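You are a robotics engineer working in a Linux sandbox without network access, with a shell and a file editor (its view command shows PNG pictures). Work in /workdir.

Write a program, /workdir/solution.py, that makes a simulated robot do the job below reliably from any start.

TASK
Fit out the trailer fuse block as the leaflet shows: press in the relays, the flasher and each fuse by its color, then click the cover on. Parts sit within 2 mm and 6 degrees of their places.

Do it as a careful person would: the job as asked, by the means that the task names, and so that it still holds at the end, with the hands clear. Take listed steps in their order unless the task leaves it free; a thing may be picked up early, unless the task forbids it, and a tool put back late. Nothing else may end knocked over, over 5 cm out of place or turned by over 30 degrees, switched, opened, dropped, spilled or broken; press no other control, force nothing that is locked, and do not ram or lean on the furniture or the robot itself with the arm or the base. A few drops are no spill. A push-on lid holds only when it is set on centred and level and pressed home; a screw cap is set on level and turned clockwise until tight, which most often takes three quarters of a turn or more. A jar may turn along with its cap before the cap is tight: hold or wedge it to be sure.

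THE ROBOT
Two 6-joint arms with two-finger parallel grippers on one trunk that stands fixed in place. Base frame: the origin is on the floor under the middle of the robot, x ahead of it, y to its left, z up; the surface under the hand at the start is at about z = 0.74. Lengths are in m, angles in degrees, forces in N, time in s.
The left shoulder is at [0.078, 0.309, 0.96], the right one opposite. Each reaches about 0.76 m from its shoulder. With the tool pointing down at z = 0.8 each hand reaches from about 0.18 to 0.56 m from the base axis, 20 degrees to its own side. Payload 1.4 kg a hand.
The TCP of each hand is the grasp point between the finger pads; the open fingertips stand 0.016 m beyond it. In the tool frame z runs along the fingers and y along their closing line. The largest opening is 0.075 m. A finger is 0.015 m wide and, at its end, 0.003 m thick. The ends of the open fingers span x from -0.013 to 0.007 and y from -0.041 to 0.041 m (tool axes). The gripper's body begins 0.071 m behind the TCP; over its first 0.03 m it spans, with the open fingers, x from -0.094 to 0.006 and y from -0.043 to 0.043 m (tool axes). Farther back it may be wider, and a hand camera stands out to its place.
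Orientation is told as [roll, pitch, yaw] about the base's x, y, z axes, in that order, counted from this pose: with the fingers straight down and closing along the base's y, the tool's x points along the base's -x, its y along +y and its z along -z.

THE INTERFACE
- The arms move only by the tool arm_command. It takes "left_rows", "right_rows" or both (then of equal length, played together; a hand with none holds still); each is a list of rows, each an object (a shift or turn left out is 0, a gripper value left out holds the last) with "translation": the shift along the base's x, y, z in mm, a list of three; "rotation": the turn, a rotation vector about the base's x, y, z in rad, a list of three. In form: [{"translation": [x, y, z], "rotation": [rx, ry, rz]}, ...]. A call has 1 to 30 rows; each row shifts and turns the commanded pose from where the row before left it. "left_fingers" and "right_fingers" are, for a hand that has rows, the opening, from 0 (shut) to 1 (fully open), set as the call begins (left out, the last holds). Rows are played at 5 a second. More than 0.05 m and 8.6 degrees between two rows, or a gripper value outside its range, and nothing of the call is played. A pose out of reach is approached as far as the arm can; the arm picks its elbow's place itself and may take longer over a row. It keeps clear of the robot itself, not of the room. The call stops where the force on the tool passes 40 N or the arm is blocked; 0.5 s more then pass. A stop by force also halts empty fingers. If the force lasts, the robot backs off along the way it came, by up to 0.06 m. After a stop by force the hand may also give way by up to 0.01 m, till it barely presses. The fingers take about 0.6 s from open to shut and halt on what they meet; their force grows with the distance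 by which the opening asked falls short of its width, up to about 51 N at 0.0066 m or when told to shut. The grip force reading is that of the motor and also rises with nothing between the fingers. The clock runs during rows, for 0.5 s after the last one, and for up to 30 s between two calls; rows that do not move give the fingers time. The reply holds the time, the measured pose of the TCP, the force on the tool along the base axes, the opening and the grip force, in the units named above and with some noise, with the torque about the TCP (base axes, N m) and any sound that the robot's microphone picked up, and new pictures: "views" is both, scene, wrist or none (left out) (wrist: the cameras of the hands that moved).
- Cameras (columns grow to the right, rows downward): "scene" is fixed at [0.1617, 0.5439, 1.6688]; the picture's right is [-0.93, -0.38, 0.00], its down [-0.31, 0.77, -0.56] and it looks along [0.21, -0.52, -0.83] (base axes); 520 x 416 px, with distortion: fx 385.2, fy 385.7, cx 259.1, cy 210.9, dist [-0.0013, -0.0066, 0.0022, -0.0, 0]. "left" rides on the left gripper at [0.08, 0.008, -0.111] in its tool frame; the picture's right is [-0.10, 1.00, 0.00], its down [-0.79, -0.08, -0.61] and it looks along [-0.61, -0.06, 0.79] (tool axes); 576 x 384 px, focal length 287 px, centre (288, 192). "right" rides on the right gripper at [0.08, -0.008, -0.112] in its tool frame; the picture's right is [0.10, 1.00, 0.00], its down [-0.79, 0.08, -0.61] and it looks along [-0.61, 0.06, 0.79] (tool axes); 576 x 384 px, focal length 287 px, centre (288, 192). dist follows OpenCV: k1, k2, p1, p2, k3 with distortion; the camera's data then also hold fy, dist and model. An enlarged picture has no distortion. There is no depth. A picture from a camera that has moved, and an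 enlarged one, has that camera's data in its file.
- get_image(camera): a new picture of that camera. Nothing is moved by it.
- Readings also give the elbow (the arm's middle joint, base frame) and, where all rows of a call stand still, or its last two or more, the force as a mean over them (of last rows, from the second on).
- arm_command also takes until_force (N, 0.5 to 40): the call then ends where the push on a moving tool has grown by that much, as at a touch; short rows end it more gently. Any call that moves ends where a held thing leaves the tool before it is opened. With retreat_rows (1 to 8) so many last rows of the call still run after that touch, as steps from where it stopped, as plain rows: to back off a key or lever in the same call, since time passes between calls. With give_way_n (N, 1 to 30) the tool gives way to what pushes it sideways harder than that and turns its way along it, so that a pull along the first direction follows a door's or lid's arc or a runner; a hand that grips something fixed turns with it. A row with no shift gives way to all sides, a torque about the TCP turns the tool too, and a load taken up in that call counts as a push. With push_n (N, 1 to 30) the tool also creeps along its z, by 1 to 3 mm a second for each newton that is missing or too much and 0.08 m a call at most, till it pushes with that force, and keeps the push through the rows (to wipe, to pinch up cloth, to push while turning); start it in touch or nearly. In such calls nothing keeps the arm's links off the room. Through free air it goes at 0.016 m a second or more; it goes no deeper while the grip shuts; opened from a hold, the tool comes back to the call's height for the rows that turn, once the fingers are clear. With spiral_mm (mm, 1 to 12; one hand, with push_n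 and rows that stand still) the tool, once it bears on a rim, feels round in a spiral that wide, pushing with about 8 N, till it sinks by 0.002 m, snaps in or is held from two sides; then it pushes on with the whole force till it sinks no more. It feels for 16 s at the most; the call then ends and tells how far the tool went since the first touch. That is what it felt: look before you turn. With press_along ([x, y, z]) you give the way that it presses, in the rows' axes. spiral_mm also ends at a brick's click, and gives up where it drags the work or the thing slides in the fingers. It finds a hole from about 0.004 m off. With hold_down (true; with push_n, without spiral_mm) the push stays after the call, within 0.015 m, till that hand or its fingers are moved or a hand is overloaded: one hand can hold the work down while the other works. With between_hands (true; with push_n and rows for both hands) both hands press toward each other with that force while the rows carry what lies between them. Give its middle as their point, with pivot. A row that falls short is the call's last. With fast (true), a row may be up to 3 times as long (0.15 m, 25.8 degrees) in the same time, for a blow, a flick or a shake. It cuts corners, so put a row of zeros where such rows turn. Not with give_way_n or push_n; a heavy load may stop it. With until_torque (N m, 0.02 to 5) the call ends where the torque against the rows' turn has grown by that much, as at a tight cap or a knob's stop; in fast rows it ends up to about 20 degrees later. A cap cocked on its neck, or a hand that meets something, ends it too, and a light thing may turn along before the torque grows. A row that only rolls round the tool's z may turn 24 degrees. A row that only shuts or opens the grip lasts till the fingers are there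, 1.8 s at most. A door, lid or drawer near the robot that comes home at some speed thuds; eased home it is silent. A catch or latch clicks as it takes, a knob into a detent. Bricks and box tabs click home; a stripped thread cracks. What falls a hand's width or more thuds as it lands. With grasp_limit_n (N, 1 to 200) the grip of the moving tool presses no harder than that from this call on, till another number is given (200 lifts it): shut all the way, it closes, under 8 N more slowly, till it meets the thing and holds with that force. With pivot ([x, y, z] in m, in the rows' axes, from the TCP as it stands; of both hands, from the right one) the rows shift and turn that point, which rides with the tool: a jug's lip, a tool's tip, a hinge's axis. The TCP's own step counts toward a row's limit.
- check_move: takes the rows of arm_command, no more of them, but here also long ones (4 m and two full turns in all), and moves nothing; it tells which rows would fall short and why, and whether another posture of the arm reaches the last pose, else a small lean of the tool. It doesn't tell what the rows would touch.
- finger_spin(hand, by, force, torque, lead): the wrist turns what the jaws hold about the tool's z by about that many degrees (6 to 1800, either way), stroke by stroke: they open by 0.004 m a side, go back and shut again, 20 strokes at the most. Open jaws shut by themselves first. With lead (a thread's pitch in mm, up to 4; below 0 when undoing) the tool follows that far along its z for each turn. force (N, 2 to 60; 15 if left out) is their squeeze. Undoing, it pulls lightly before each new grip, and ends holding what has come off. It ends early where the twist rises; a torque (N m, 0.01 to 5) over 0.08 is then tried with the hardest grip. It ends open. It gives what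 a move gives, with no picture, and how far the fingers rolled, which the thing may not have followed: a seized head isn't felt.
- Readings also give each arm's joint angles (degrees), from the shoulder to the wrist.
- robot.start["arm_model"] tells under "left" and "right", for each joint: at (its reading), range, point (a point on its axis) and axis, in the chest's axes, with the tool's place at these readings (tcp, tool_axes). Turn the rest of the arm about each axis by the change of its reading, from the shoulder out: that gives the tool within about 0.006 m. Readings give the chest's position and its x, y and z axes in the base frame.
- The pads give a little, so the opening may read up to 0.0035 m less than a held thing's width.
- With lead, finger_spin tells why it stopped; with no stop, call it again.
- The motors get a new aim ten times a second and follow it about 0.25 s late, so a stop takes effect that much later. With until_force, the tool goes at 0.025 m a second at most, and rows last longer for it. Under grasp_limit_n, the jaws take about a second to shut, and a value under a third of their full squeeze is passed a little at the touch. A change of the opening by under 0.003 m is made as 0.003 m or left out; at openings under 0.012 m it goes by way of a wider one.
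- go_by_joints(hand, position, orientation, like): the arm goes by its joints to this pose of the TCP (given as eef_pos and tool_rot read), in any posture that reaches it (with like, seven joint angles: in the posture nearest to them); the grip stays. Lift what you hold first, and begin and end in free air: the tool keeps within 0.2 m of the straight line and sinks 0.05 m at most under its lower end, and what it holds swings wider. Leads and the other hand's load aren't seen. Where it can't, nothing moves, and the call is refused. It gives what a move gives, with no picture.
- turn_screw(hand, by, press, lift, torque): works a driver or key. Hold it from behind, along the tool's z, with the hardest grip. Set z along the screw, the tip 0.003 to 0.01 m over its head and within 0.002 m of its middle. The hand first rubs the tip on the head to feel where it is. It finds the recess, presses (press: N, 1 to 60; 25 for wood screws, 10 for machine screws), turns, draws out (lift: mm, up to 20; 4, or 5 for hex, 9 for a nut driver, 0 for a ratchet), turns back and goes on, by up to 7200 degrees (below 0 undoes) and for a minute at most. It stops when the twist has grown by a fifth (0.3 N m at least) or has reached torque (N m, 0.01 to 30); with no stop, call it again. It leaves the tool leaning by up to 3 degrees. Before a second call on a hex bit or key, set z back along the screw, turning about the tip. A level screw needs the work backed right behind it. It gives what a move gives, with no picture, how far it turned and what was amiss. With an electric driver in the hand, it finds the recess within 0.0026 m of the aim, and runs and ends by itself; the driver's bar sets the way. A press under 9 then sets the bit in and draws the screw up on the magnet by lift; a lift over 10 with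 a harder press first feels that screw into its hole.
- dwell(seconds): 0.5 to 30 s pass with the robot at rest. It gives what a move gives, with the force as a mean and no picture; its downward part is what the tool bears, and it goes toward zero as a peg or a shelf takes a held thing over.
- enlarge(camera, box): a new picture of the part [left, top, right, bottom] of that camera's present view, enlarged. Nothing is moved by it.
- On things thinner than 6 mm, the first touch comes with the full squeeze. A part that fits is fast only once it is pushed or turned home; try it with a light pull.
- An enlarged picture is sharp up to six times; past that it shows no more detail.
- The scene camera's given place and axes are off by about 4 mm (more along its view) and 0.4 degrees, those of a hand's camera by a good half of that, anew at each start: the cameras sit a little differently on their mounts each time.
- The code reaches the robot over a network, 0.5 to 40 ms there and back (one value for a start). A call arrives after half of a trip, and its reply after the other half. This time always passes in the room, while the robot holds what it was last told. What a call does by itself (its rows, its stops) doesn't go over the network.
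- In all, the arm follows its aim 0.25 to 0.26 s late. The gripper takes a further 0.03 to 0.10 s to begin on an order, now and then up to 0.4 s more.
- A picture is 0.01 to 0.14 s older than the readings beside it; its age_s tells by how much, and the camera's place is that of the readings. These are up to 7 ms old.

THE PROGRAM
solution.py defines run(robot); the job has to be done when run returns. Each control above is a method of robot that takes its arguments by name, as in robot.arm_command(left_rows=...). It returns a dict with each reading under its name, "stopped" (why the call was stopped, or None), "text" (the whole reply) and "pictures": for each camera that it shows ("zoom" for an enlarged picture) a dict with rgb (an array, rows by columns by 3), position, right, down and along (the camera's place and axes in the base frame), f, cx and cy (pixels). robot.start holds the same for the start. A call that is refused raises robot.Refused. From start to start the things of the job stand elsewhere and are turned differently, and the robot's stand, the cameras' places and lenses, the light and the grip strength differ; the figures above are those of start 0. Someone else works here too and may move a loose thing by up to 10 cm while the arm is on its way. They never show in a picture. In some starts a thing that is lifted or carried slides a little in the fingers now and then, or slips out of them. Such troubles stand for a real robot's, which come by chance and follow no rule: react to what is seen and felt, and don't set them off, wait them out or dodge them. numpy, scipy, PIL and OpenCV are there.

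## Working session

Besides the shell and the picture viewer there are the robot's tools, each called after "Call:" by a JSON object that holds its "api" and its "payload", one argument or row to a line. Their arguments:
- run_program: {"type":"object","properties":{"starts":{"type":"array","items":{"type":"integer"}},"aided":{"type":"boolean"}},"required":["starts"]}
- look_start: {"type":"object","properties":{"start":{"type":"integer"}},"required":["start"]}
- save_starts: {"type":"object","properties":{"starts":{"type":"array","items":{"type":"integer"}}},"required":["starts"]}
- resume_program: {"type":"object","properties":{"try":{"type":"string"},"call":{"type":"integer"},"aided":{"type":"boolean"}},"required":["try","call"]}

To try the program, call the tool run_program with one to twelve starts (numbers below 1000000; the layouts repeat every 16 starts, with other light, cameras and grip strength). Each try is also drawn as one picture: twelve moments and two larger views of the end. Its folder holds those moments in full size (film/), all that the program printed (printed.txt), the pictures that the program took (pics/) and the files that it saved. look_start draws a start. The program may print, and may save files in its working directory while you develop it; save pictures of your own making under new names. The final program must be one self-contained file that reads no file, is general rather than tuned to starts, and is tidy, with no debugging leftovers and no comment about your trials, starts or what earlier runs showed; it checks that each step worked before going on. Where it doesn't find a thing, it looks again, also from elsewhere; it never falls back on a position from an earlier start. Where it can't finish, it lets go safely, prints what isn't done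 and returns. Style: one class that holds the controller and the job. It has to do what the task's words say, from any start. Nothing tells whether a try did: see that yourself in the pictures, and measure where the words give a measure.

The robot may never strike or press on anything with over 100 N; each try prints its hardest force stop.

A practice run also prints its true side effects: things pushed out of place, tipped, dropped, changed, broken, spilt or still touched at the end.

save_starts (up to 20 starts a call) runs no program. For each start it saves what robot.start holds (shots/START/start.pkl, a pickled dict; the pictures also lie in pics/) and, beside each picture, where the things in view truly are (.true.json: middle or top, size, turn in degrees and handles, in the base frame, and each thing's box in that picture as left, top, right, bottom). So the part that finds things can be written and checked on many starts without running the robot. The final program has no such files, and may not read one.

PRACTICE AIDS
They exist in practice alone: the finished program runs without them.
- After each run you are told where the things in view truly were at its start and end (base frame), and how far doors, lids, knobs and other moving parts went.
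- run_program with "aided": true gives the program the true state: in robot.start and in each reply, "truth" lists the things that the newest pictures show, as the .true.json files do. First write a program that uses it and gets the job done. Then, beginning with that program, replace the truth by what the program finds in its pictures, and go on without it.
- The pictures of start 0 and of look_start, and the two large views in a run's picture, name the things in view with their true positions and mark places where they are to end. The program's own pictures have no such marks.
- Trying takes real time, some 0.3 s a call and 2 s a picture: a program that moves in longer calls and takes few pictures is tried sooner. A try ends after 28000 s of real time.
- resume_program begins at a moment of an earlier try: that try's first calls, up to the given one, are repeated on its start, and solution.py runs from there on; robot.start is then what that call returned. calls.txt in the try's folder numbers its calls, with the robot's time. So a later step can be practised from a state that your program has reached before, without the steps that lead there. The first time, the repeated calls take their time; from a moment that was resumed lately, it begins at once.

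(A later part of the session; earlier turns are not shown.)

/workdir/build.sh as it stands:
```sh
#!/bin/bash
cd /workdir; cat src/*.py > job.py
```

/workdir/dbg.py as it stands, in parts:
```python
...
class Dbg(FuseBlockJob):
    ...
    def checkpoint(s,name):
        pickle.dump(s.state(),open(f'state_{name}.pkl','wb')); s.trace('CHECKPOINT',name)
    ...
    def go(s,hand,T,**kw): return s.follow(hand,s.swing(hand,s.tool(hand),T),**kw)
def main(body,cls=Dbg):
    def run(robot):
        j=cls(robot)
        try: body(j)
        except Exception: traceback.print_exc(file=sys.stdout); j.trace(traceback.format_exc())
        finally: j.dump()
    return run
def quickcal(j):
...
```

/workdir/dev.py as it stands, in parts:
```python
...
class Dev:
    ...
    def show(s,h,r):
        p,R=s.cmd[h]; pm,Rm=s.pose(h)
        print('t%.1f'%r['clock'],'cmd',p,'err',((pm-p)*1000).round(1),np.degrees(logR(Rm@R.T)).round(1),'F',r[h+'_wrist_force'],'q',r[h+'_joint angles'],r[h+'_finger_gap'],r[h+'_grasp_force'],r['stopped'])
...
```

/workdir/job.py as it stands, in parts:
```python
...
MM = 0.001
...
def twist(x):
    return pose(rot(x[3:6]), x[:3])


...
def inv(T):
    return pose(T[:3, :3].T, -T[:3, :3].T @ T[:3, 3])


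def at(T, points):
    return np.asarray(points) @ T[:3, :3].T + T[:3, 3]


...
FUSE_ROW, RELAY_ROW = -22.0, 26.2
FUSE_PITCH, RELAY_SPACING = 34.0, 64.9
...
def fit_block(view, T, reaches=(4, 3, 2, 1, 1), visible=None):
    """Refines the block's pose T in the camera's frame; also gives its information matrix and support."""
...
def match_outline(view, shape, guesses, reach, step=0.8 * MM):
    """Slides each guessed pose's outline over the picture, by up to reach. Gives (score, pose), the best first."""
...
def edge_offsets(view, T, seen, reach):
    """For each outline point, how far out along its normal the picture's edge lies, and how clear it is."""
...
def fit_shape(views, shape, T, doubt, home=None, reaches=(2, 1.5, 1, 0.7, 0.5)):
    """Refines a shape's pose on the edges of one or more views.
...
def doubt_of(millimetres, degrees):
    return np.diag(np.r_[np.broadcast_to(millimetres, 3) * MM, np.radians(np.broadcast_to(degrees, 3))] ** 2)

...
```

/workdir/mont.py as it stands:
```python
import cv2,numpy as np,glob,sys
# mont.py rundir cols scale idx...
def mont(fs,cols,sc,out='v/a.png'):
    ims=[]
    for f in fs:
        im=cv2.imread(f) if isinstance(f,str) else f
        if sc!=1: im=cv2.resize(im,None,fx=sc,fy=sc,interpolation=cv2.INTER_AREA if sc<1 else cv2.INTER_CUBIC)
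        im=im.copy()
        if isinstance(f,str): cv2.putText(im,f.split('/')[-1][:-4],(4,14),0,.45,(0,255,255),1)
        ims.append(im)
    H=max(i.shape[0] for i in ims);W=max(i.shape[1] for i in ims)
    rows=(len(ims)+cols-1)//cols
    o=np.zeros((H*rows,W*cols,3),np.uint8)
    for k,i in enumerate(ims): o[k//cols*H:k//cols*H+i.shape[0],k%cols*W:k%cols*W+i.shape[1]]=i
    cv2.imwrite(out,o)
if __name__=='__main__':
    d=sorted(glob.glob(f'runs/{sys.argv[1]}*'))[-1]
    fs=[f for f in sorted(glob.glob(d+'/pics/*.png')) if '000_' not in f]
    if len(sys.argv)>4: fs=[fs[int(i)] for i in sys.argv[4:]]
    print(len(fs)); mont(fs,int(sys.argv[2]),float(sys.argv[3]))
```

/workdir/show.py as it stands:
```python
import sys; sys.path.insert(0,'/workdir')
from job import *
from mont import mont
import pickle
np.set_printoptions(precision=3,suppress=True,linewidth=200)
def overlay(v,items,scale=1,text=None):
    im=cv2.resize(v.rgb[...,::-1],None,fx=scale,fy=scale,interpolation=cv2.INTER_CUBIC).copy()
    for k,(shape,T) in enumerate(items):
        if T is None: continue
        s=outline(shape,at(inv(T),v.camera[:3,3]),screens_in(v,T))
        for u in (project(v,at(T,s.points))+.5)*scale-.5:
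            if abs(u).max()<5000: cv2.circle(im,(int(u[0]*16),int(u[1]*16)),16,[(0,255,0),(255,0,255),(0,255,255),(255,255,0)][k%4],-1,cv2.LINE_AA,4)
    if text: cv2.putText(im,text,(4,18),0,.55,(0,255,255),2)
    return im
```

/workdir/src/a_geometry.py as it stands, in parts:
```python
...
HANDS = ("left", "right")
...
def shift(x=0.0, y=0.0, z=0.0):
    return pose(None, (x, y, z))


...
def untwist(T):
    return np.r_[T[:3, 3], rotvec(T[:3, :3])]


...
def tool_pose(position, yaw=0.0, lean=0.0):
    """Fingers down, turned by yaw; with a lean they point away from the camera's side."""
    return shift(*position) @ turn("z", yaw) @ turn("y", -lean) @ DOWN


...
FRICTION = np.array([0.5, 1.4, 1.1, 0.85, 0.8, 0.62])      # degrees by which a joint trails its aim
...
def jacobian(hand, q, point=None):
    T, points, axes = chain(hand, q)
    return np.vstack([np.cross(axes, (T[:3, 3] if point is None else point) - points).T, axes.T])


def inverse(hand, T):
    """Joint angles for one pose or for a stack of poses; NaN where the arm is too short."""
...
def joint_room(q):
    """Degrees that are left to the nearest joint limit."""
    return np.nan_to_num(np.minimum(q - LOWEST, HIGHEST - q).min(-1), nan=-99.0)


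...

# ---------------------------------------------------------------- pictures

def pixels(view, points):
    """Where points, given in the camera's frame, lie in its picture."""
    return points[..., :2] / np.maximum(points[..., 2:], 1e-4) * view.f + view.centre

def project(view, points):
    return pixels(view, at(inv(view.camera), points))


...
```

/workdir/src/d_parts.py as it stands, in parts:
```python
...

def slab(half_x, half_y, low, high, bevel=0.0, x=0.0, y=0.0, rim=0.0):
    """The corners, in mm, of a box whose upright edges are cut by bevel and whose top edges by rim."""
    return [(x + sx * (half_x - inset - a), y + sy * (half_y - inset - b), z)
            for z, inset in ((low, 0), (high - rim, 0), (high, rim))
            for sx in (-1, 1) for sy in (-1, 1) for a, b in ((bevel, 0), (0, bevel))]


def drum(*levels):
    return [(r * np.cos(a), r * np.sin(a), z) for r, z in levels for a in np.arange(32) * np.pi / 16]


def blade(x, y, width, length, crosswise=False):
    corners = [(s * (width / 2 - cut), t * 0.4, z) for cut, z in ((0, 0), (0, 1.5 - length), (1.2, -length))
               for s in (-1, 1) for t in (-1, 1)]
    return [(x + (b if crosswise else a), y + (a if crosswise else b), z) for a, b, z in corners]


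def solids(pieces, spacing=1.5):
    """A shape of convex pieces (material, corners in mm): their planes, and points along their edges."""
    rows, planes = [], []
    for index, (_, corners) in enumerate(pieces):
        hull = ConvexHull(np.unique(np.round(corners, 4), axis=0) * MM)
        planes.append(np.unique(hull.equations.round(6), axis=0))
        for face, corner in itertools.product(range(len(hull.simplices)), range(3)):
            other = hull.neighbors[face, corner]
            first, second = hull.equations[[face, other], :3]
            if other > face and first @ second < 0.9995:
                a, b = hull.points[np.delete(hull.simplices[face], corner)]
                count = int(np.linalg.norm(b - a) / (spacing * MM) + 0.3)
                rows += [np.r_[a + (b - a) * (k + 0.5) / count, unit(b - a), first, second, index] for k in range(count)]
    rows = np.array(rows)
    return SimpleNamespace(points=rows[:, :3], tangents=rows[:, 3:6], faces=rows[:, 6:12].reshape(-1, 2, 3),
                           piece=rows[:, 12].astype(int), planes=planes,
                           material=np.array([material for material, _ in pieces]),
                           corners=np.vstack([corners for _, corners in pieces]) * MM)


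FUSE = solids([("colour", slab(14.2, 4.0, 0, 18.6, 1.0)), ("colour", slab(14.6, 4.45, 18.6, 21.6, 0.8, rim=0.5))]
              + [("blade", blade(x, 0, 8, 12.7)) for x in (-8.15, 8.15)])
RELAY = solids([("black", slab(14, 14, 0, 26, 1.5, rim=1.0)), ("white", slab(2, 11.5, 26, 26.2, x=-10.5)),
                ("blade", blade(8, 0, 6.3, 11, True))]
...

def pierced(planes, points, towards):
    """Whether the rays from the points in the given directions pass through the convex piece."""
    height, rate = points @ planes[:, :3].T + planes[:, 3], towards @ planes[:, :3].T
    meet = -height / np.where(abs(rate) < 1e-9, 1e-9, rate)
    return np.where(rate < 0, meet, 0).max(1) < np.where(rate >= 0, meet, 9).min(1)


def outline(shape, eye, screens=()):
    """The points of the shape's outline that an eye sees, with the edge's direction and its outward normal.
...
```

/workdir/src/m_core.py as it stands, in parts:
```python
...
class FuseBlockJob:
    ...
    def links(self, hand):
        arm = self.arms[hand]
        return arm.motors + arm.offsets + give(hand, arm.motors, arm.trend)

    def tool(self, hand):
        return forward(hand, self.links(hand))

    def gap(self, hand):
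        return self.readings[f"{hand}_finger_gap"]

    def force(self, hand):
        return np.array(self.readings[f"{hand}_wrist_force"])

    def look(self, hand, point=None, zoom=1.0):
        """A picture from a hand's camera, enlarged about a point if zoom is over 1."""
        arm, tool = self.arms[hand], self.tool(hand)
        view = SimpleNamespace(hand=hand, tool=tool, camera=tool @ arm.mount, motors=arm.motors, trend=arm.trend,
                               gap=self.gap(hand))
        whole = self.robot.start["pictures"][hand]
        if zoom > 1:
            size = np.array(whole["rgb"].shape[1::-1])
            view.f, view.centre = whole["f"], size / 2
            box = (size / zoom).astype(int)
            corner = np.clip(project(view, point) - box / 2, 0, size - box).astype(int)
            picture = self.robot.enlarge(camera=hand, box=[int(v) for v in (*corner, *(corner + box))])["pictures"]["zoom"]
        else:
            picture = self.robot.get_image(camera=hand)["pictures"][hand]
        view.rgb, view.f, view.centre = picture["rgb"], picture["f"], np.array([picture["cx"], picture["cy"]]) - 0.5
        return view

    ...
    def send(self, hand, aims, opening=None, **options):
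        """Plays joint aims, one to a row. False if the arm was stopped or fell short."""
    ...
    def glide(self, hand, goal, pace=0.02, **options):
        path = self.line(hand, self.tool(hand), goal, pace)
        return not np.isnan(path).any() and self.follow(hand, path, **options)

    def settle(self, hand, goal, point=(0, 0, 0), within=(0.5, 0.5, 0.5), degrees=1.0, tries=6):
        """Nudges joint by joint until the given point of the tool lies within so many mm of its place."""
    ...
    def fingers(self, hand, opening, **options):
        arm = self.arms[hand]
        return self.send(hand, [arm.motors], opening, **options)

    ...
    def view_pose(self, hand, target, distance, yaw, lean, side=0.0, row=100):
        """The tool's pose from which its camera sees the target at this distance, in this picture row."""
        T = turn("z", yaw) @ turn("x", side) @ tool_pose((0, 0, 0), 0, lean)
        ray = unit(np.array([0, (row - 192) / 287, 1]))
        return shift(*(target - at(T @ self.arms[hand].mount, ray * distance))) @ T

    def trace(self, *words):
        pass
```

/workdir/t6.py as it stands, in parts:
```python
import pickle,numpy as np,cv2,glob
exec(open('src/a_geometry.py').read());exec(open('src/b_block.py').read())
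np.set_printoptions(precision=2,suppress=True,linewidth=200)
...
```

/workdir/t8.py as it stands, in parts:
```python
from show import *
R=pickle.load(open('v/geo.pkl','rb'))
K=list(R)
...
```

View /workdir/v/a.png

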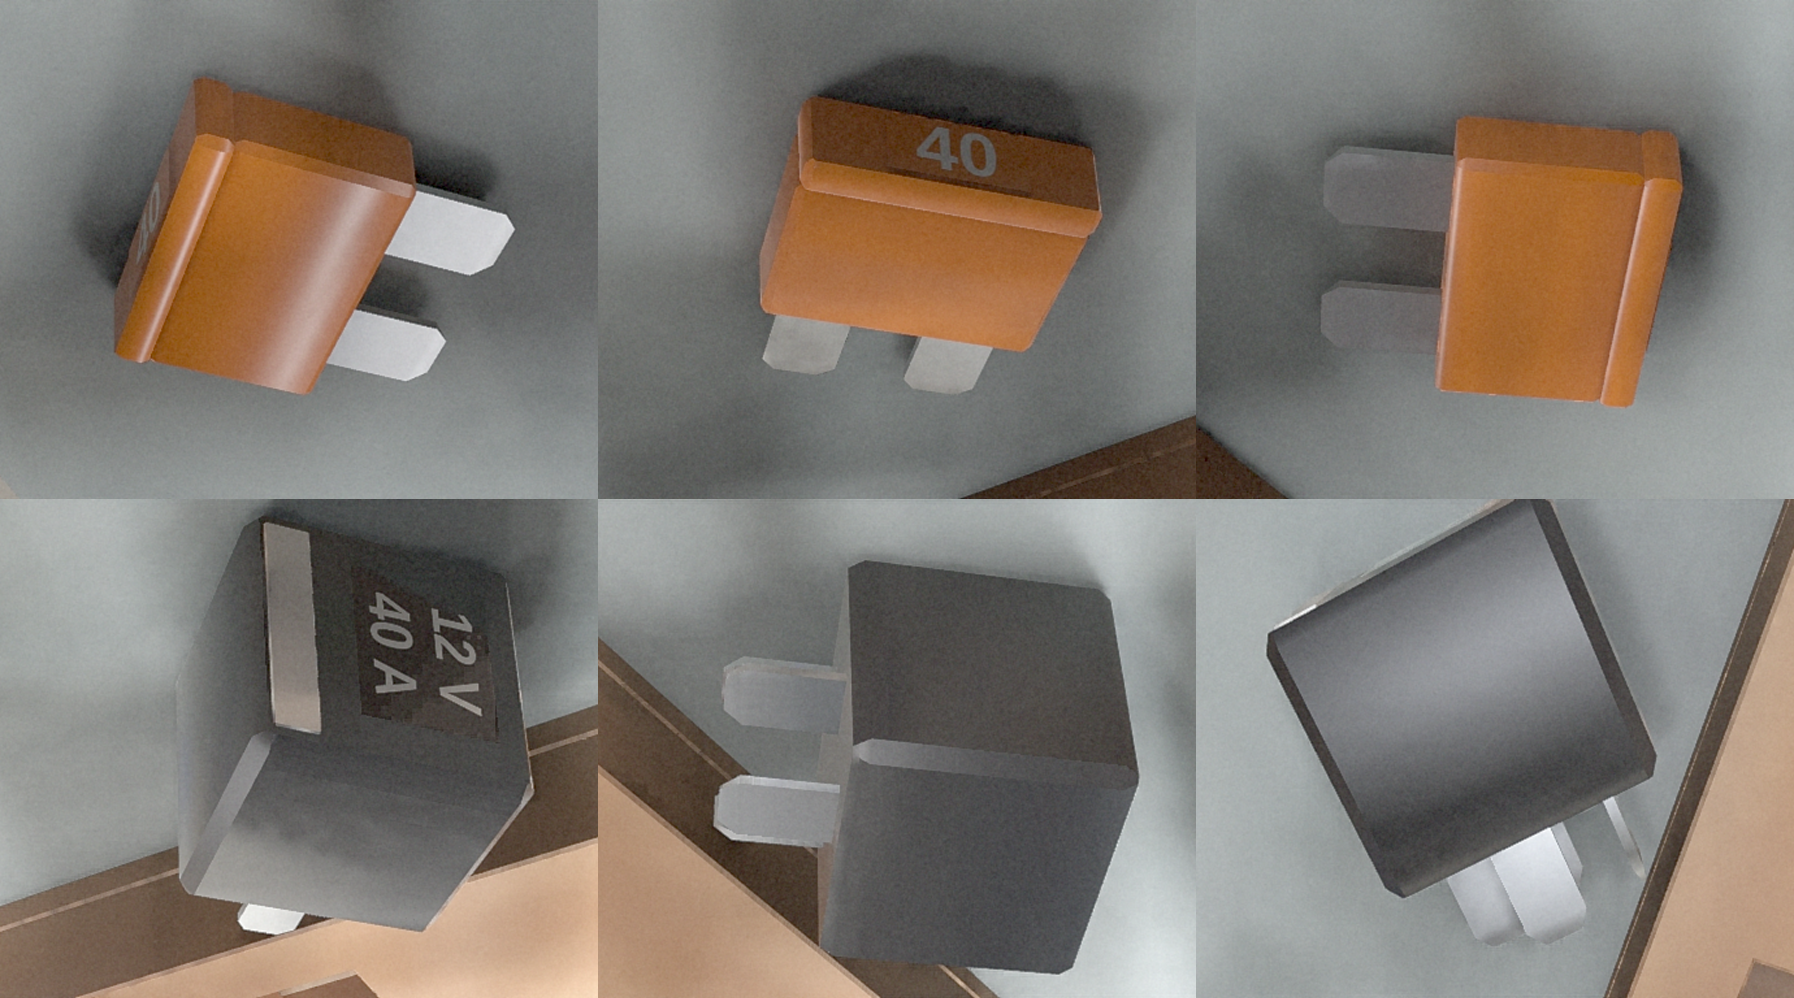

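```bash
cd /workdir; python3 - <<'E'
import re
s=open('src/d_parts.py').read()
a=s.index('def slab');b=s.index('def drum')
s=s[:a]+'''def slab(half_x, half_y, low, high, bevel=0.0, x=0.0):
    """The corners, in mm, of a box with bevelled edges."""
    half = np.array([half_x, half_y, (high - low) / 2])
    return [(x, 0, (high + low) / 2) + signs * (half - bevel * cut)
            for signs in itertools.product((-1, 1), repeat=3) for cut in 1 - np.eye(3)]


'''+s[b:]
s=s.replace('slab(14.6, 4.45, 18.6, 21.6, 0.8, rim=0.5)','slab(14.6, 4.45, 18.6, 21.6, 0.8)').replace('slab(14, 14, 0, 26, 1.5, rim=1.0)','slab(14, 14, 0, 26, 1.5)')
open('src/d_parts.py','w').write(s)
E
./build.sh; cat > t9.py <<'E'
from show import *
R=pickle.load(open('v/geo.pkl','rb'))
K=list(R)
def bl(x,y,w,L,cw,ch,t,cross=False):
    c=[(s*(w/2-cut),u*t,z) for cut,z in((0,0),(0,ch-L),(cw,-L)) for s in(-1,1) for u in(-1,1)]
    return [(x+(b if cross else a),y+(a if cross else b),z) for a,b,z in c]
def fuse(p): return solids([("colour",slab(p['bx'],p['by'],0,p['bz'],p['bb'])),("colour",slab(p['cx'],p['cy'],p['cz'],p['H'],p['cb']))]+[("blade",bl(x,0,p['w'],p['L'],p['cw'],p['ch'],p['t'])) for x in(-8.15,8.15)],1)
def relay(p): return solids([("black",slab(14,14,0,p['H'],p['b'])),("white",slab(p['sx'],p['sy'],p['H']-.1,p['H']+p['st'],0,p['sp'])),("blade",bl(p['xo'],0,p['w'],p['L'],p['cw'],p['ch'],p['t'],True))]+[("blade",bl(x,y,p['w'],p['L'],p['cw'],p['ch'],p['t'])) for x,y in((p['x1'],-p['y1']),(p['x1'],p['y1']),(p['x2'],0))],1)
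def fl(p): return solids([("black",drum((p['rb'],0),(p['rb'],p['hb']))),("can",drum((15,p['hb']),(15,p['h1']),(p['r2'],p['H'])))]+[("blade",bl(0,y,p['w'],p['L'],p['cw'],p['ch'],p['t'])) for y in(-p['y'],p['y'])],1)
jobs=[(2,fuse,dict(bx=14.3,by=4,bz=19,bb=1,cx=14.6,cy=4.45,cz=18.4,H=21.6,cb=.8,w=8,L=12.7,cw=1.5,ch=2,t=.4)),
(0,relay,dict(H=26,b=1.5,sx=2,sy=11.5,st=.5,sp=-10.5,xo=8,w=6.3,L=11,cw=1.3,ch=1.5,t=.4,x1=-1,y1=8.4,x2=-7)),
(1,fl,dict(rb=15.5,hb=3,h1=27,r2=12,H=30,w=6.3,L=11,cw=1.3,ch=1.5,t=.4,y=6))]
k,mk,p=jobs[int(sys.argv[1])]
D=[[v,T] for v,T in R[K[k]]]
if k==2:
    D.pop(7)
def score(p,upd=False,reaches=(.5,.4)):
    sh=mk(p);tot=0;q=[]
    for d in D:
        f=fit_shape([d[0]],sh,d[1],doubt_of(3,4),reaches=reaches)
        s=outline(sh,at(inv(f.pose),d[0].camera[:3,3])); o,c,i=edge_offsets(d[0],f.pose,s,.5*MM)
        h=(c*np.exp(-.5*(o/(.15*MM))**2))[i].mean(); tot+=h;q.append(h)
        if upd:d[1]=f.pose
    return tot/len(D),q
if k==2:
    sh=mk(p);rng=np.random.default_rng(0)
    for d in D:
        d[1]=max((fit_shape([d[0]],sh,d[1]@twist(rng.normal(0,1,6)*np.r_[[1*MM]*3,[.03]*3]),doubt_of(3,4)) for _ in range(12)),key=lambda f:f.quality).pose
best,q=score(p,True)
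for step in(.3,.15,.1):
    for n in p:
        for s in(1,-1):
            ok=False
            while True:
                t=dict(p);t[n]+=s*step;b,_=score(t)
                if b>best+1e-3: p=t;best,q=score(p,True);ok=True
                else:break
            if ok:break
    print(round(best,3),np.round(q,2),{a:round(b,2) for a,b in p.items()},flush=True)
mont([overlay(v,[(mk(p),T)]) for v,T in D[:6]],3,1,f'v/g{k}.png')
E
(timeout 500 python3 t9.py 0 & timeout 500 python3 t9.py 1; timeout 200 python3 t9.py 2; wait)
```

```text
0.712 [0.8  0.76 0.77 0.67 0.63 0.72 0.64] {'rb': 15.5, 'hb': 3, 'h1': 27, 'r2': 12, 'H': 30, 'w': 6.6, 'L': 11, 'cw': 1.6, 'ch': 1.5, 't': 0.4, 'y': 6}
0.79 [0.77 0.86 0.78 0.84 0.8  0.8  0.73 0.85 0.69] {'bx': 14.6, 'by': 4.6, 'bz': 19.9, 'bb': 1, 'cx': 14.6, 'cy': 5.05, 'cz': 18.4, 'H': 21.6, 'cb': 0.8, 'w': 8.3, 'L': 12.4, 'cw': 1.5, 'ch': 2, 't': 0.4}
0.738 [0.85 0.82 0.75 0.73 0.66 0.71 0.65] {'rb': 15.5, 'hb': 3.15, 'h1': 27, 'r2': 12, 'H': 30, 'w': 6.6, 'L': 11, 'cw': 1.6, 'ch': 1.5, 't': 0.4, 'y': 6}
0.812 [0.81 0.88 0.83 0.84 0.83 0.8  0.78 0.86 0.68] {'bx': 14.6, 'by': 4.45, 'bz': 19.75, 'bb': 1, 'cx': 14.6, 'cy': 5.05, 'cz': 18.4, 'H': 21.6, 'cb': 0.8, 'w': 8.15, 'L': 12.4, 'cw': 1.5, 'ch': 2, 't': 0.55}
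0.747 [0.85 0.83 0.78 0.73 0.67 0.72 0.64] {'rb': 15.4, 'hb': 3.15, 'h1': 27, 'r2': 12, 'H': 30, 'w': 6.5, 'L': 11, 'cw': 1.6, 'ch': 1.5, 't': 0.5, 'y': 6}
0.815 [0.83 0.87 0.82 0.86 0.82 0.79 0.79 0.85 0.71] {'bx': 14.6, 'by': 4.45, 'bz': 19.75, 'bb': 1, 'cx': 14.5, 'cy': 5.05, 'cz': 18.4, 'H': 21.7, 'cb': 0.8, 'w': 8.15, 'L': 12.4, 'cw': 1.5, 'ch': 2, 't': 0.55}Traceback (most recent call last):
  File "/workdir/t9.py", line 35, in <module>
    t=dict(p);t[n]+=s*step;b,_=score(t)
                               ~~~~~^^^
  File "/workdir/t9.py", line 18, in score
    sh=mk(p);tot=0;q=[]
  File "/workdir/t9.py", line 8, in relay
    def relay(p): return solids([("black",slab(14,14,0,p['H'],p['b'])),("white",slab(p['sx'],p['sy'],p['H']-.1,p['H']+p['st'],0,p['sp'])),("blade",bl(p['xo'],0,p['w'],p['L'],p['cw'],p['ch'],p['t'],True))]+[("blade",bl(x,y,p['w'],p['L'],p['cw'],p['ch'],p['t'])) for x,y in((p['x1'],-p['y1']),(p['x1'],p['y1']),(p['x2'],0))],1)
                         ~~~~~~^^^^^^^^^^^^^^^^^^^^^^^^^^^^^^^^^^^^^^^^^^^^^^^^^^^^^^^^^^^^^^^^^^^^^^^^^^^^^^^^^^^^^^^^^^^^^^^^^^^^^^^^^^^^^^^^^^^^^^^^^^^^^^^^^^^^^^^^^^^^^^^^^^^^^^^^^^^^^^^^^^^^^^^^^^^^^^^^^^^^^^^^^^^^^^^^^^^^^^^^^^^^^^^^^^^^^^^^^^^^^^^^^^^^^^^^^^^^^^^^^^^^^^^^^^^^^^^^^^^^^^^^^^^^^^^^^^^^^^^^^^^^^^^^^^^^^^
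  File "/workdir/job.py", line 404, in solids
    hull = ConvexHull(np.unique(np.round(corners, 4), axis=0) * MM)
  File "scipy/spatial/_qhull.pyx", line 2492, in scipy.spatial._qhull.ConvexHull.__init__
  File "scipy/spatial/_qhull.pyx", line 356, in scipy.spatial._qhull._Qhull.__init__
scipy.spatial._qhull.QhullError: QH6154 Qhull precision error: Initial simplex is flat (facet 1 is coplanar with the interior point)

While executing:  | qhull i Qt
Options selected for Qhull 2020.2.r 2020/08/31:
  run-id 1900258274  incidence  Qtriangulate  _pre-merge  _zero-centrum
  _max-width 0.023  Error-roundoff 3.6e-17  _one-merge 2.5e-16
  _near-inside 1.3e-15  Visible-distance 7.2e-17  U-max-coplanar 7.2e-17
  Width-outside 1.4e-16  _wide-facet 4.3e-16  _maxoutside 2.9e-16

The input to qhull appears to be less than 3 dimensional, or a
computation has overflowed.

Qhull could not construct a clearly convex simplex from points:
- p3(v4): -0.0088 0.011 0.026
- p1(v3): -0.012 0.011 0.026
- p2(v2): -0.0088 -0.011 0.026
- p0(v1): -0.012 -0.011 0.026

The center point is coplanar with a facet, or a vertex is coplanar
with a neighboring facet.  The maximum round off error for
computing distances is 3.6e-17.  The center point, facets and distances
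to the center point are as follows:

center point  -0.0105        0   0.0259

facet p1 p2 p0 distance=    0
facet p3 p2 p0 distance=    0
facet p3 p1 p0 distance=    0
facet p3 p1 p2 distance=    0

These points either have a maximum or minimum x-coordinate, or
they maximize the determinant for k coordinates.  Trial points
are first selected from points that maximize a coordinate.

The min and max coordinates for each dimension are:
  0:   -0.0122  -2.225e-308  difference= 0.0122
  1:   -0.0115    0.0115  difference= 0.023
  2:    0.0259    0.0259  difference=    0

If the input should be full dimensional, you have several options that
may determine an initial simplex:
  - use 'QJ'  to joggle the input and make it full dimensional
  - use 'QbB' to scale the points to the unit cube
  - use 'QR0' to randomly rotate the input for different maximum points
  - use 'Qs'  to search all points for the initial simplex
  - use 'En'  to specify a maximum roundoff error less than 3.6e-17.
  - trace execution with 'T3' to see the determinant for each point.

If the input is lower dimensional:
  - use 'QJ' to joggle the input and make it full dimensional
  - use 'Qbk:0Bk:0' to delete coordinate k from the input.  You should
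    pick the coordinate with the least range.  The hull will have the
    correct topology.
  - determine the flat containing the points, rotate the points
    into a coordinate plane, and delete the other coordinates.
  - add one or more points to make the input full dimensional.
```

```bash
cd /workdir; sed -i "s/p\['H'\]-.1,p\['H'\]+p\['st'\]/p['H']-.9,p['H']+p['st']/; s/sx=2,sy=11.5,st=.5,sp=-10.5/sx=2,sy=11,st=.5,sp=-10/" t9.py; timeout 500 python3 t9.py 1 2>&1 | tail -5; python3 -c "
from mont import mont
mont(['v/g0.png','v/g2.png'],1,1)"
```

```text
0.743 [0.71 0.85 0.59 0.8  0.74 0.7  0.8  0.75 0.82 0.66] {'H': 26, 'b': 1.2, 'sx': 1.7, 'sy': 11, 'st': 0.5, 'sp': -10, 'xo': 8, 'w': 6.6, 'L': 10.7, 'cw': 1.3, 'ch': 1.8, 't': 0.4, 'x1': -1, 'y1': 8.4, 'x2': -7}
0.768 [0.73 0.84 0.62 0.82 0.83 0.76 0.82 0.73 0.87 0.66] {'H': 26.15, 'b': 1.35, 'sx': 1.7, 'sy': 11, 'st': 0.5, 'sp': -9.85, 'xo': 8, 'w': 6.6, 'L': 10.85, 'cw': 1.3, 'ch': 1.8, 't': 0.4, 'x1': -1, 'y1': 8.4, 'x2': -7}
0.782 [0.73 0.83 0.63 0.85 0.84 0.76 0.84 0.72 0.94 0.67] {'H': 26.15, 'b': 1.35, 'sx': 1.7, 'sy': 11, 'st': 0.5, 'sp': -9.85, 'xo': 8, 'w': 6.5, 'L': 10.85, 'cw': 1.3, 'ch': 1.8, 't': 0.5, 'x1': -1, 'y1': 8.4, 'x2': -7}
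```

View /workdir/v/a.png

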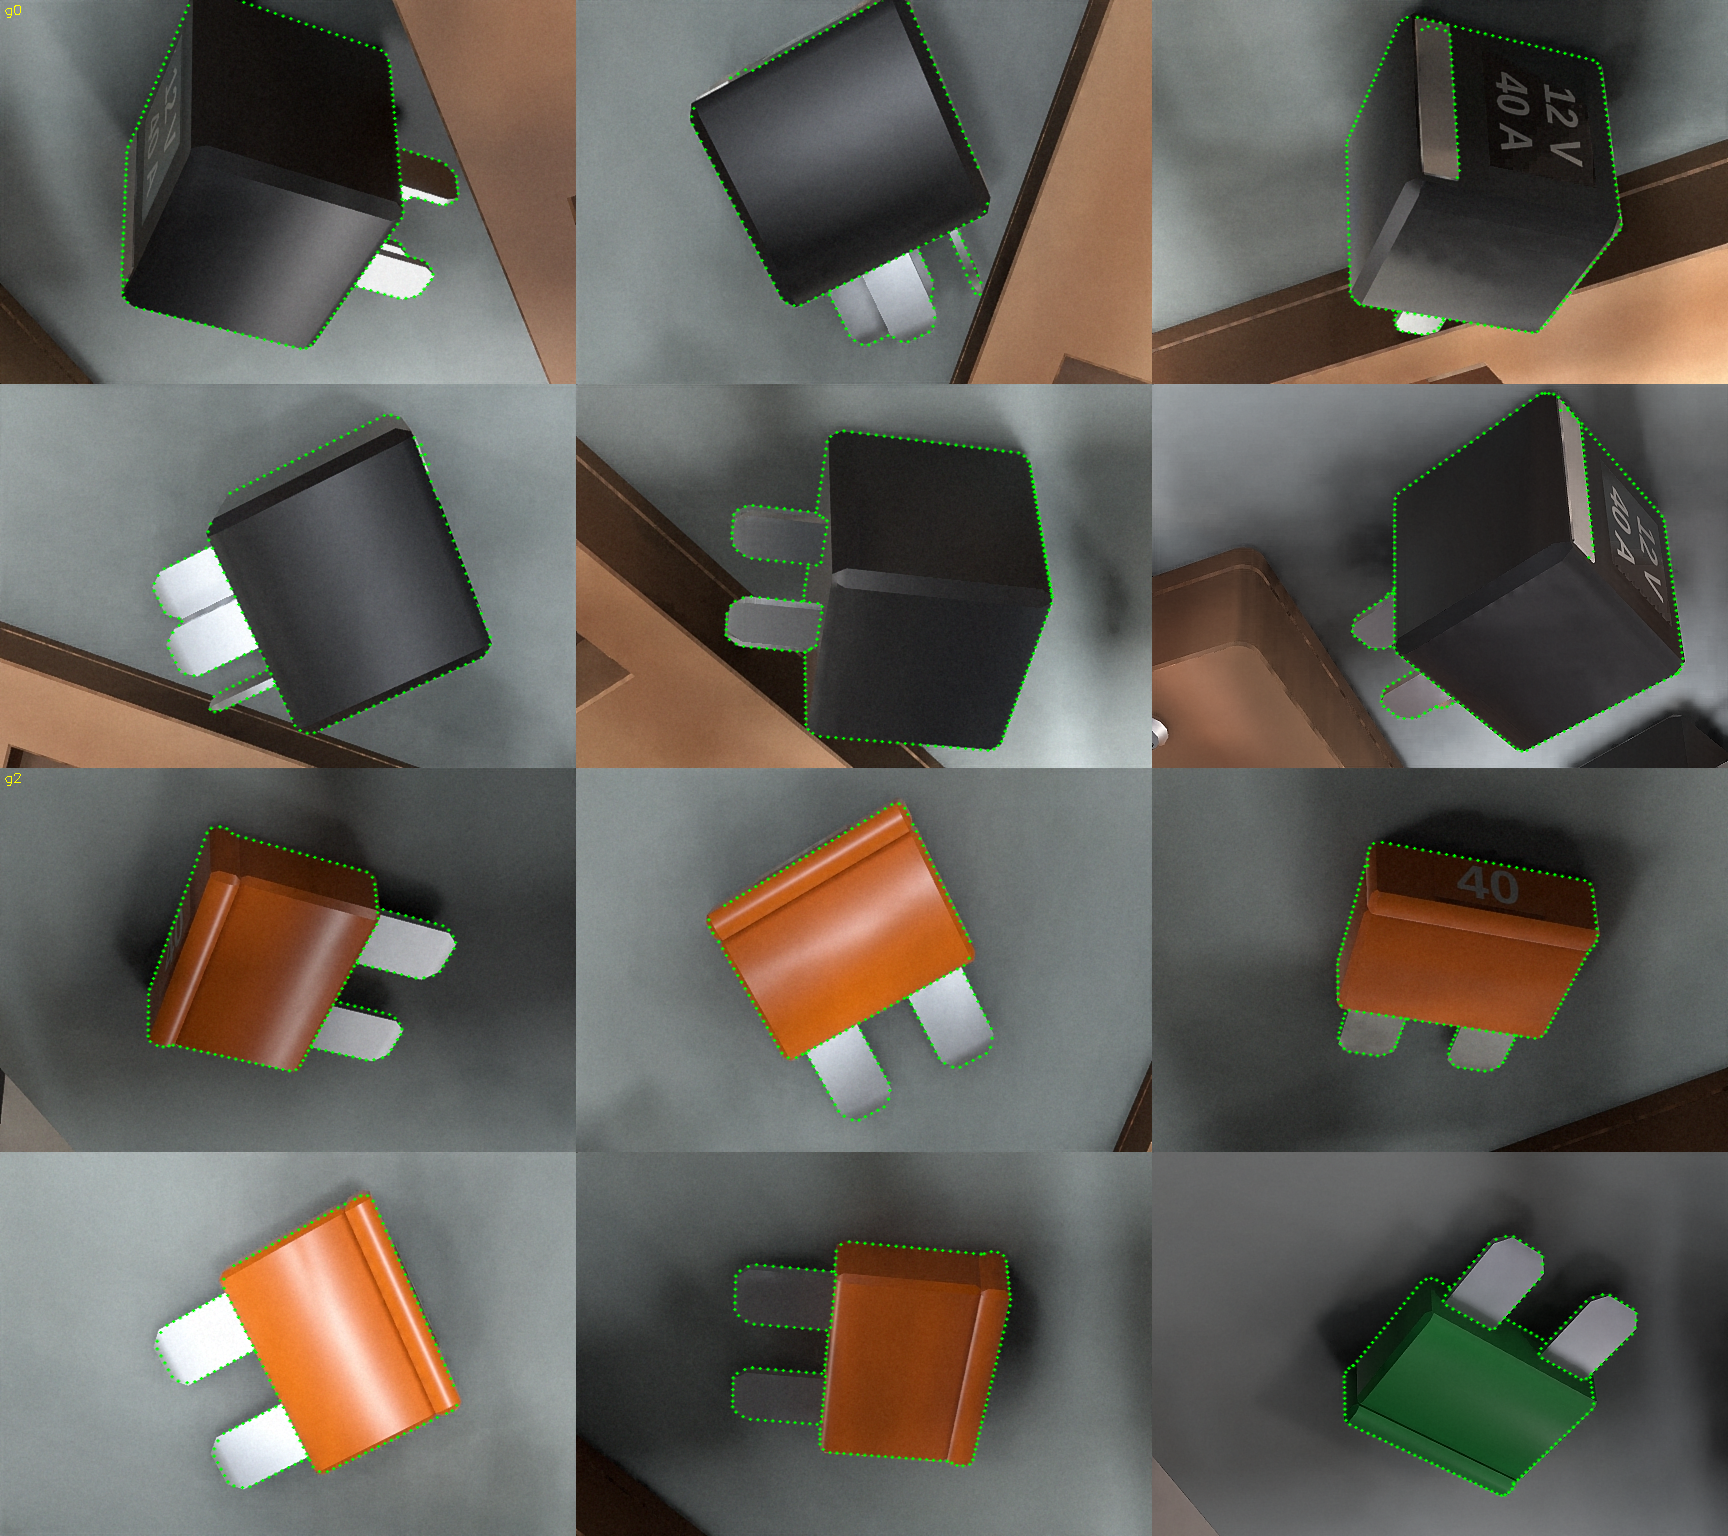

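```bash
cd /workdir; python3 - <<'E'
s=open('src/d_parts.py').read()
a=s.index('def blade');b=s.index('def solids')
s=s[:a]+'''def blade(x, y, width, length, crosswise=False):
    corners = [(s * (width / 2 - cut), t * 0.5, z) for cut, z in ((0, 0), (0, 1.8 - length), (1.45, -length))
               for s in (-1, 1) for t in (-1, 1)]
    return [(x + (b if crosswise else a), y + (a if crosswise else b), z) for a, b, z in corners]


'''+s[b:]
a=s.index('FUSE = solids');b=s.index('def pierced')
s=s[:a]+'''FUSE = solids([("colour", slab(14.6, 4.45, 0, 19.7, 1.0)), ("colour", slab(14.55, 5.05, 18.4, 21.65, 0.8))]
              + [("blade", blade(x, 0, 8.1, 12.5)) for x in (-8.15, 8.15)])
RELAY = solids([("black", slab(14, 14, 0, 26.1, 1.35)), ("white", slab(1.9, 11.8, 26.1, 26.6, x=-10.0)),
                ("blade", blade(8, 0, 6.45, 10.9, True))]
               + [("blade", blade(x, y, 6.45, 10.9)) for x, y in ((-1, -8.4), (-1, 8.4), (-7, 0))])
FLASHER = solids([("black", drum((15.4, 0), (15.4, 3.1))), ("can", drum((15, 3.1), (15, 27), (12, 30)))]
                 + [("blade", blade(0, y, 6.45, 10.9)) for y in (-6, 6)])


'''+s[b:]
open('src/d_parts.py','w').write(s)
E
./build.sh
python3 - <<'E'
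import json,glob
for k in range(16):
    t=json.load(open(glob.glob(f'/workdir/shots/{k}/pics/*scene*.true.json')[0]))
    if isinstance(t,dict): t=t.get('things',t)
    print(k,' '.join('%s%s(%d,%d,%d y%d)'%(x['name'].split()[-1][:3],'^' if x.get('tilt',0)<45 else '',*[round(c*1000) for c in x['centre']],x['yaw']) for x in t if x['name'] in('maxi fuse','cube relay','flasher can','fuse cover')))
E
```

```text
0 fus^(415,-9,763 y-90) fus(480,136,744 y-150) fus(337,-203,744 y54) fus(366,-85,744 y-177) fus(356,2,744 y-105) fus^(415,-47,763 y-90) rel(573,213,754 y-8) rel^(535,35,765 y-90) can(621,-41,755 y-15) cov^(516,-555,776 y70)
1 fus(302,50,744 y-1) fus(301,257,744 y139) fus^(365,15,763 y-90) fus(285,99,744 y-92) fus(316,175,744 y-117) fus(311,-94,744 y-51) rel(529,234,754 y81) rel(415,151,754 y93) can(389,-244,755 y-121) cov^(438,-386,776 y10)
2 fus(355,156,744 y-69) fus(543,328,744 y21) fus(462,-57,744 y-60) fus(469,188,744 y67) fus(435,325,744 y-9) fus(440,15,744 y151) rel(486,245,754 y149) rel^(535,185,765 y-90) can(353,84,755 y-111) cov^(478,-345,776 y-45)
3 fus(382,-115,744 y-8) fus(257,98,744 y33) fus(254,-113,744 y-154) fus^(315,-21,763 y-90) fus(235,-41,744 y-65) fus(289,-264,744 y-60) rel(370,74,754 y-163) rel(383,12,754 y22) can(479,-34,755 y-22) cov^(364,-535,776 y104)
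4 fus(373,107,744 y-95) fus(238,266,744 y-180) fus(255,54,744 y-159) fus(260,118,744 y-106) fus(373,220,744 y110) fus(314,-63,744 y-28) rel(547,243,754 y91) rel(513,177,754 y-100) can(507,90,755 y75) cov^(392,-409,776 y-113)
5 fus(289,106,744 y0) fus(365,227,744 y-142) fus(384,-112,744 y73) fus(428,125,744 y-14) fus(305,205,744 y-102) fus^(383,5,763 y-85) rel(469,228,754 y-165) rel(584,110,754 y-156) can(533,24,755 y-105) cov^(422,-450,776 y-18)
6 fus(256,15,744 y32) fus(395,220,744 y-98) fus(346,-189,744 y37) fus(247,-64,744 y19) fus(357,106,744 y170) fus(356,-106,744 y-32) rel(500,148,754 y126) rel^(435,85,765 y-90) can(495,39,755 y156) cov^(372,-413,776 y-2)
7 fus(266,131,744 y6) fus(381,311,744 y-103) fus(295,-32,744 y-110) fus(300,187,744 y-44) fus(412,57,744 y-3) fus(285,71,744 y-166) rel(528,293,754 y-135) rel(441,157,754 y134) can(446,267,755 y70) cov^(432,-452,776 y136)
8 fus^(315,41,763 y-90) fus(243,218,744 y28) fus(267,-57,744 y-167) fus(232,109,744 y128) fus(420,262,744 y140) fus(235,7,744 y-174) rel(493,92,754 y-19) rel^(435,85,765 y-90) can(505,-25,755 y-6) cov^(421,-456,776 y-143)
9 fus(527,-130,744 y175) fus(536,107,744 y149) fus^(465,-135,763 y-90) fus(384,-8,744 y159) fus(525,39,744 y79) fus(403,-213,744 y-63) rel^(585,47,765 y-90) rel^(585,-15,765 y-90) can(422,-314,755 y-129) cov^(541,-548,776 y42)
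10 fus(303,-17,744 y-140) fus(307,217,744 y-37) fus(287,-152,744 y-10) fus(308,45,744 y-44) fus(287,139,744 y174) fus(384,-215,744 y-39) rel(542,206,754 y-21) rel(573,84,754 y7) can(304,-218,755 y-5) cov^(429,-573,776 y-162)
11 fus(395,-90,744 y-147) fus(300,210,744 y70) fus(286,-143,744 y128) fus(290,39,744 y-27) fus(298,125,744 y163) fus(290,-48,744 y-108) rel(409,53,754 y6) rel^(485,85,765 y-90) can(558,185,755 y-148) cov^(459,-480,776 y129)
12 fus^(265,91,763 y-90) fus(199,248,744 y85) fus(213,-59,744 y-142) fus(191,175,744 y125) fus(268,320,744 y34) fus(196,59,744 y-35) rel(326,291,754 y-120) rel(345,187,758 y138) can(309,-8,755 y86) cov^(437,-429,776 y-96)
13 fus(328,-50,744 y21) fus(487,287,744 y1) fus(540,37,744 y55) fus(300,82,744 y66) fus(309,236,744 y-81) fus^(365,53,763 y-90) rel(422,147,754 y1) rel(574,150,754 y-129) can(347,-146,755 y143) cov^(434,-417,776 y171)
14 fus^(265,-9,763 y-90) fus(206,176,744 y-109) fus(226,-164,744 y97) fus(424,169,744 y18) fus(331,65,744 y-126) fus^(265,-47,763 y-90) rel(362,212,754 y-179) rel(493,43,754 y-48) can(275,-318,755 y141) cov^(310,-485,776 y77)
15 fus(387,-44,744 y60) fus(412,79,744 y-82) fus(406,-218,744 y-45) fus(516,-24,744 y94) fus(506,133,744 y178) fus(512,-133,744 y62) rel(555,157,754 y95) rel^(585,35,765 y-90) can(475,-208,755 y-124) cov^(544,-516,776 y154)
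```

```bash
cd /workdir; python3 - <<'E'
s=open('src/m_core.py').read()
s=s.replace('''        whole = self.robot.start["pictures"][hand]
        if zoom > 1:
            size = np.array(whole["rgb"].shape[1::-1])
            view.f, view.centre = whole["f"], size / 2
            box = (size / zoom).astype(int)
            corner = np.clip(project(view, point) - box / 2, 0, size - box).astype(int)
''','''        if zoom > 1:
            view.f, view.centre = FOCAL, PICTURE / 2
            box = (PICTURE / zoom).astype(int)
            corner = np.clip(project(view, point) - box / 2, 0, PICTURE - box).astype(int)
''')
open('src/m_core.py','w').write(s)
s=open('src/a_geometry.py').read()
s=s.replace('''# ---------------------------------------------------------------- pictures
''','''# ---------------------------------------------------------------- pictures

PICTURE, FOCAL = np.array([576, 384]), 287.0

''')
open('src/a_geometry.py','w').write(s)
E
cat >> src/d_parts.py <<'E'


def finger_planes(side):
    """The planes of a finger whose pad lies in the tool's plane y = 0."""
    corners = [(x, side * y, z) for z, front, back, thick in ((16, 5.1, -6.5, 3), (-55, 10, -85, 18))
               for x in (front, back) for y in (0, thick)]
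    return np.unique(ConvexHull(np.array(corners) * MM).equations.round(6), axis=0)


FINGERS = {side: finger_planes(side) for side in (-1, 1)}
E
./build.sh; cat > solution.py <<'E'
import sys; sys.path.insert(0,'/workdir')
from dbg import *
def scr(j,v):
    v.screens=[(j.tool(h)@shift(y=s*j.gap(h)/2),FINGERS[s]) for h in HANDS for s in(-1,1)]; return v
def st(j,h,tag,ref=None):
    a=j.arms[h]; r=j.readings
    W=np.r_[j.force(h),r[h+'_ft_torque']]
    j.trace(tag,'p',(untwist(inv(ref)@j.tool(h))*np.r_[[1000]*3,[57.3]*3]).round(2) if ref is not None else '','lag',(a.aim-a.motors).round(2) if a.aim is not None else None,'tau',(jacobian(h,a.motors).T@W).round(2),'F',W[:3],'gap',j.gap(h),r[h+'_grasp_force'],[l for l in r['text'].split('\n') if 'ound' in l or 'stop' in l or 'click' in l])
def body(j):
    quickcal(j); j.checkpoint('cal')
    t=min([t for t in j.robot.start['truth'] if t['name']=='maxi fuse' and t['tilt']<10],key=lambda t:t['centre'][1])
    W=shift(*t['centre'])@shift(z=-.0046)
    h='right'
    G=tool_pose((0,0,.0235),0,15)@shift(x=.002)
    j.go(h,shift(z=.09)@W@G); j.go(h,shift(z=.035)@W@G,opening=.025)
    v=scr(j,j.look(h,W[:3,3],3))
    f=match_outline(v,FUSE,[W],.012)
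    fit=fit_shape([v],FUSE,f[0][1],doubt_of((4,4,1.5),2)); j.trace('fit',fit.quality,untwist(inv(W)@fit.pose))
    W=fit.pose
    j.glide(h,W@G,.008); j.settle(h,W@G,within=(1,1,1),degrees=2,tries=3)
    j.fingers(h,0.); st(j,h,'closed'); j.fingers(h,0.); st(j,h,'closed')
    held=inv(j.tool(h))@W
    j.glide(h,shift(z=.06)@j.tool(h),.01); st(j,h,'lifted')
    v=scr(j,j.look(h,at(j.tool(h)@held,[0,0,.004]),4))
    f=match_outline(v,FUSE,[j.tool(h)@held],.004)
    fit=fit_shape([v],FUSE,f[0][1],doubt_of((2,.5,2),(1,3,1))); j.trace('fit',fit.quality,untwist(inv(j.tool(h)@held)@fit.pose),np.sqrt(np.diag(fit.spread)))
    held=inv(j.tool(h))@fit.pose
    S=j.block@shift(FUSE_ROW*MM,.5*FUSE_PITCH*MM,0)
    j.go(h,S@shift(z=.05)@inv(held)); j.glide(h,S@shift(z=.018)@inv(held),.008)
    # left camera from the side
    best=None
    for d,yaw,lean in itertools.product((.22,.25,.28,.32,.36),(-90,-80,-70,-60),(10,20,30)):
        T=j.view_pose('left',S[:3,3],d,yaw,lean,0,70)
        if joint_room(inverse('left',T))>4: best=T;break
    j.trace('left view',d,yaw,lean)
    j.go('left',best)
    j.held,j.S=held,S
    j.checkpoint('over')
    for k in range(2):
        v=scr(j,j.look(h,S[:3,3],1.7)); b=fit_block(v,inv(v.camera)@j.block); B=v.camera@b.pose
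        j.trace('block',b.support,untwist(inv(j.block)@B)); j.block=B
        S=j.block@shift(FUSE_ROW*MM,.5*FUSE_PITCH*MM,0)
        j.settle(h,S@shift(z=.0145)@inv(held),at(held,[0,0,-.0125]),(.5,.3,1),1.)
    ref=S@inv(held)
    scr(j,j.look(h,S[:3,3],5)); scr(j,j.look('left',at(S,[0,0,.01]),6))
    a=j.arms[h]; q0=j.links(h); m0=a.motors
    dq=np.degrees(np.linalg.solve(jacobian(h,q0),np.r_[0,0,-MM,0,0,0]))
    j.trace('dq',dq)
    for k in range(1,16):
        ok=j.send(h,[m0+dq*2*k+np.clip(dq/.01,-1,1)*FRICTION]); 
        j.trace('part',(untwist(inv(S)@j.tool(h)@held)*np.r_[[1000]*3,[57.3]*3]).round(2)); st(j,h,'push%d'%k)
        if k%3==0 or not ok: scr(j,j.look(h,S[:3,3],5)); scr(j,j.look('left',at(S,[0,0,.01]),6))
        if not ok: break
    j.trace(j.readings['text'])
run=main(body)
E
```

```text
(no output)
```

Call:
{"api": "run_program", "payload": {
  "starts": [3,14],
  "aided": true
}}

```text
start 3: the program ran to its end; ended at 61 s after 50 calls; force stops 0; side effects: fuse jack is still touched; fuse jack does not stay where it was left; picture: runs/009_start3/film.png
truly, at the start (base frame, m): maxi fuse middle [0.382, -0.115, 0.744], turned -8.0 degrees; maxi fuse middle [0.257, 0.098, 0.744], turned 33.0 degrees; maxi fuse middle [0.254, -0.113, 0.744], turned -154.0 degrees; maxi fuse middle [0.315, -0.021, 0.763], turned -90.0 degrees; maxi fuse middle [0.235, -0.041, 0.744], turned -65.0 degrees; maxi fuse middle [0.289, -0.264, 0.744], turned -60.0 degrees; cube relay middle [0.37, 0.074, 0.754], turned -163.0 degrees; cube relay middle [0.383, 0.012, 0.754], turned 22.0 degrees; flasher can middle [0.479, -0.034, 0.755], turned -22.0 degrees; fuse cover middle [0.364, -0.535, 0.776], turned 104.0 degrees; fuse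 leaflet middle [0.665, -0.033, 0.873], turned -96.0 degrees
truly, at the end (base frame, m): maxi fuse middle [0.382, -0.115, 0.744], turned -8.0 degrees; maxi fuse middle [0.257, 0.098, 0.744], turned 33.0 degrees; maxi fuse middle [0.425, -0.262, 0.796], turned -90.0 degrees; maxi fuse middle [0.235, -0.041, 0.744], turned -65.0 degrees; cube relay middle [0.383, 0.012, 0.754], turned 22.0 degrees; flasher can middle [0.479, -0.034, 0.755], turned -22.0 degrees; fuse cover middle [0.364, -0.535, 0.776], turned 104.0 degrees; fuse leaflet middle [0.665, -0.033, 0.873], turned -96.0 degrees; motor leaflet middle [0.666, -0.5, 0.873], turned 90.0 degrees
Traceback (most recent call last):
  File "/workdir/dbg.py", line 38, in run
    try: body(j)
         ~~~~^^^
  File "solution.py", line 36, in body
    j.go('left',best)
    ~~~~^^^^^^^^^^^^^
  File "/workdir/dbg.py", line 34, in go
    def go(s,hand,T,**kw): return s.follow(hand,s.swing(hand,s.tool(hand),T),**kw)
                                                ~~~~~~~^^^^^^^^^^^^^^^^^^^^^
  File "/workdir/job.py", line 694, in swing
    first, last = inverse(hand, start), inverse(hand, goal)
                                        ~~~~~~~^^^^^^^^^^^^
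  File "/workdir/job.py", line 125, in inverse
    R = T[..., :3, :3]
        ~^^^^^^^^^^^^^
TypeError: 'NoneType' object is not subscriptable
real 123 s

start 14: the program ran to its end; ended at 77 s after 84 calls; force stops 0; side effects: none; picture: runs/009_start14/film.png
truly, at the start (base frame, m): maxi fuse middle [0.265, -0.009, 0.763], turned -90.0 degrees; maxi fuse middle [0.206, 0.176, 0.744], turned -109.0 degrees; maxi fuse middle [0.226, -0.164, 0.744], turned 97.0 degrees; maxi fuse middle [0.424, 0.169, 0.744], turned 18.0 degrees; maxi fuse middle [0.331, 0.065, 0.744], turned -126.0 degrees; maxi fuse middle [0.265, -0.047, 0.763], turned -90.0 degrees; cube relay middle [0.362, 0.212, 0.754], turned -179.0 degrees; cube relay middle [0.493, 0.043, 0.754], turned -48.0 degrees; flasher can middle [0.275, -0.318, 0.755], turned 141.0 degrees; fuse cover middle [0.31, -0.485, 0.776], turned 77.0 degrees; motor leaflet middle [0.616, -0.45, 0.873], turned 90.0 degrees; fuse leaflet middle [0.647, 0.0, 0.873], turned -92.0 degrees
truly, at the end (base frame, m): maxi fuse middle [0.265, -0.009, 0.763], turned -90.0 degrees; maxi fuse middle [0.206, 0.176, 0.744], turned -109.0 degrees; maxi fuse middle [0.226, -0.164, 0.744], turned 97.0 degrees; maxi fuse middle [0.424, 0.169, 0.744], turned 18.0 degrees; maxi fuse middle [0.331, 0.065, 0.744], turned -126.0 degrees; maxi fuse middle [0.265, -0.046, 0.763], turned -90.0 degrees; cube relay middle [0.362, 0.212, 0.754], turned -179.0 degrees; cube relay middle [0.493, 0.043, 0.754], turned -48.0 degrees; flasher can middle [0.275, -0.318, 0.755], turned 141.0 degrees; fuse cover middle [0.31, -0.485, 0.776], turned 77.0 degrees; fuse leaflet middle [0.647, 0.0, 0.873], turned -92.0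 degrees; motor leaflet middle [0.616, -0.45, 0.873], turned 90.0 degrees
real 152 s
```

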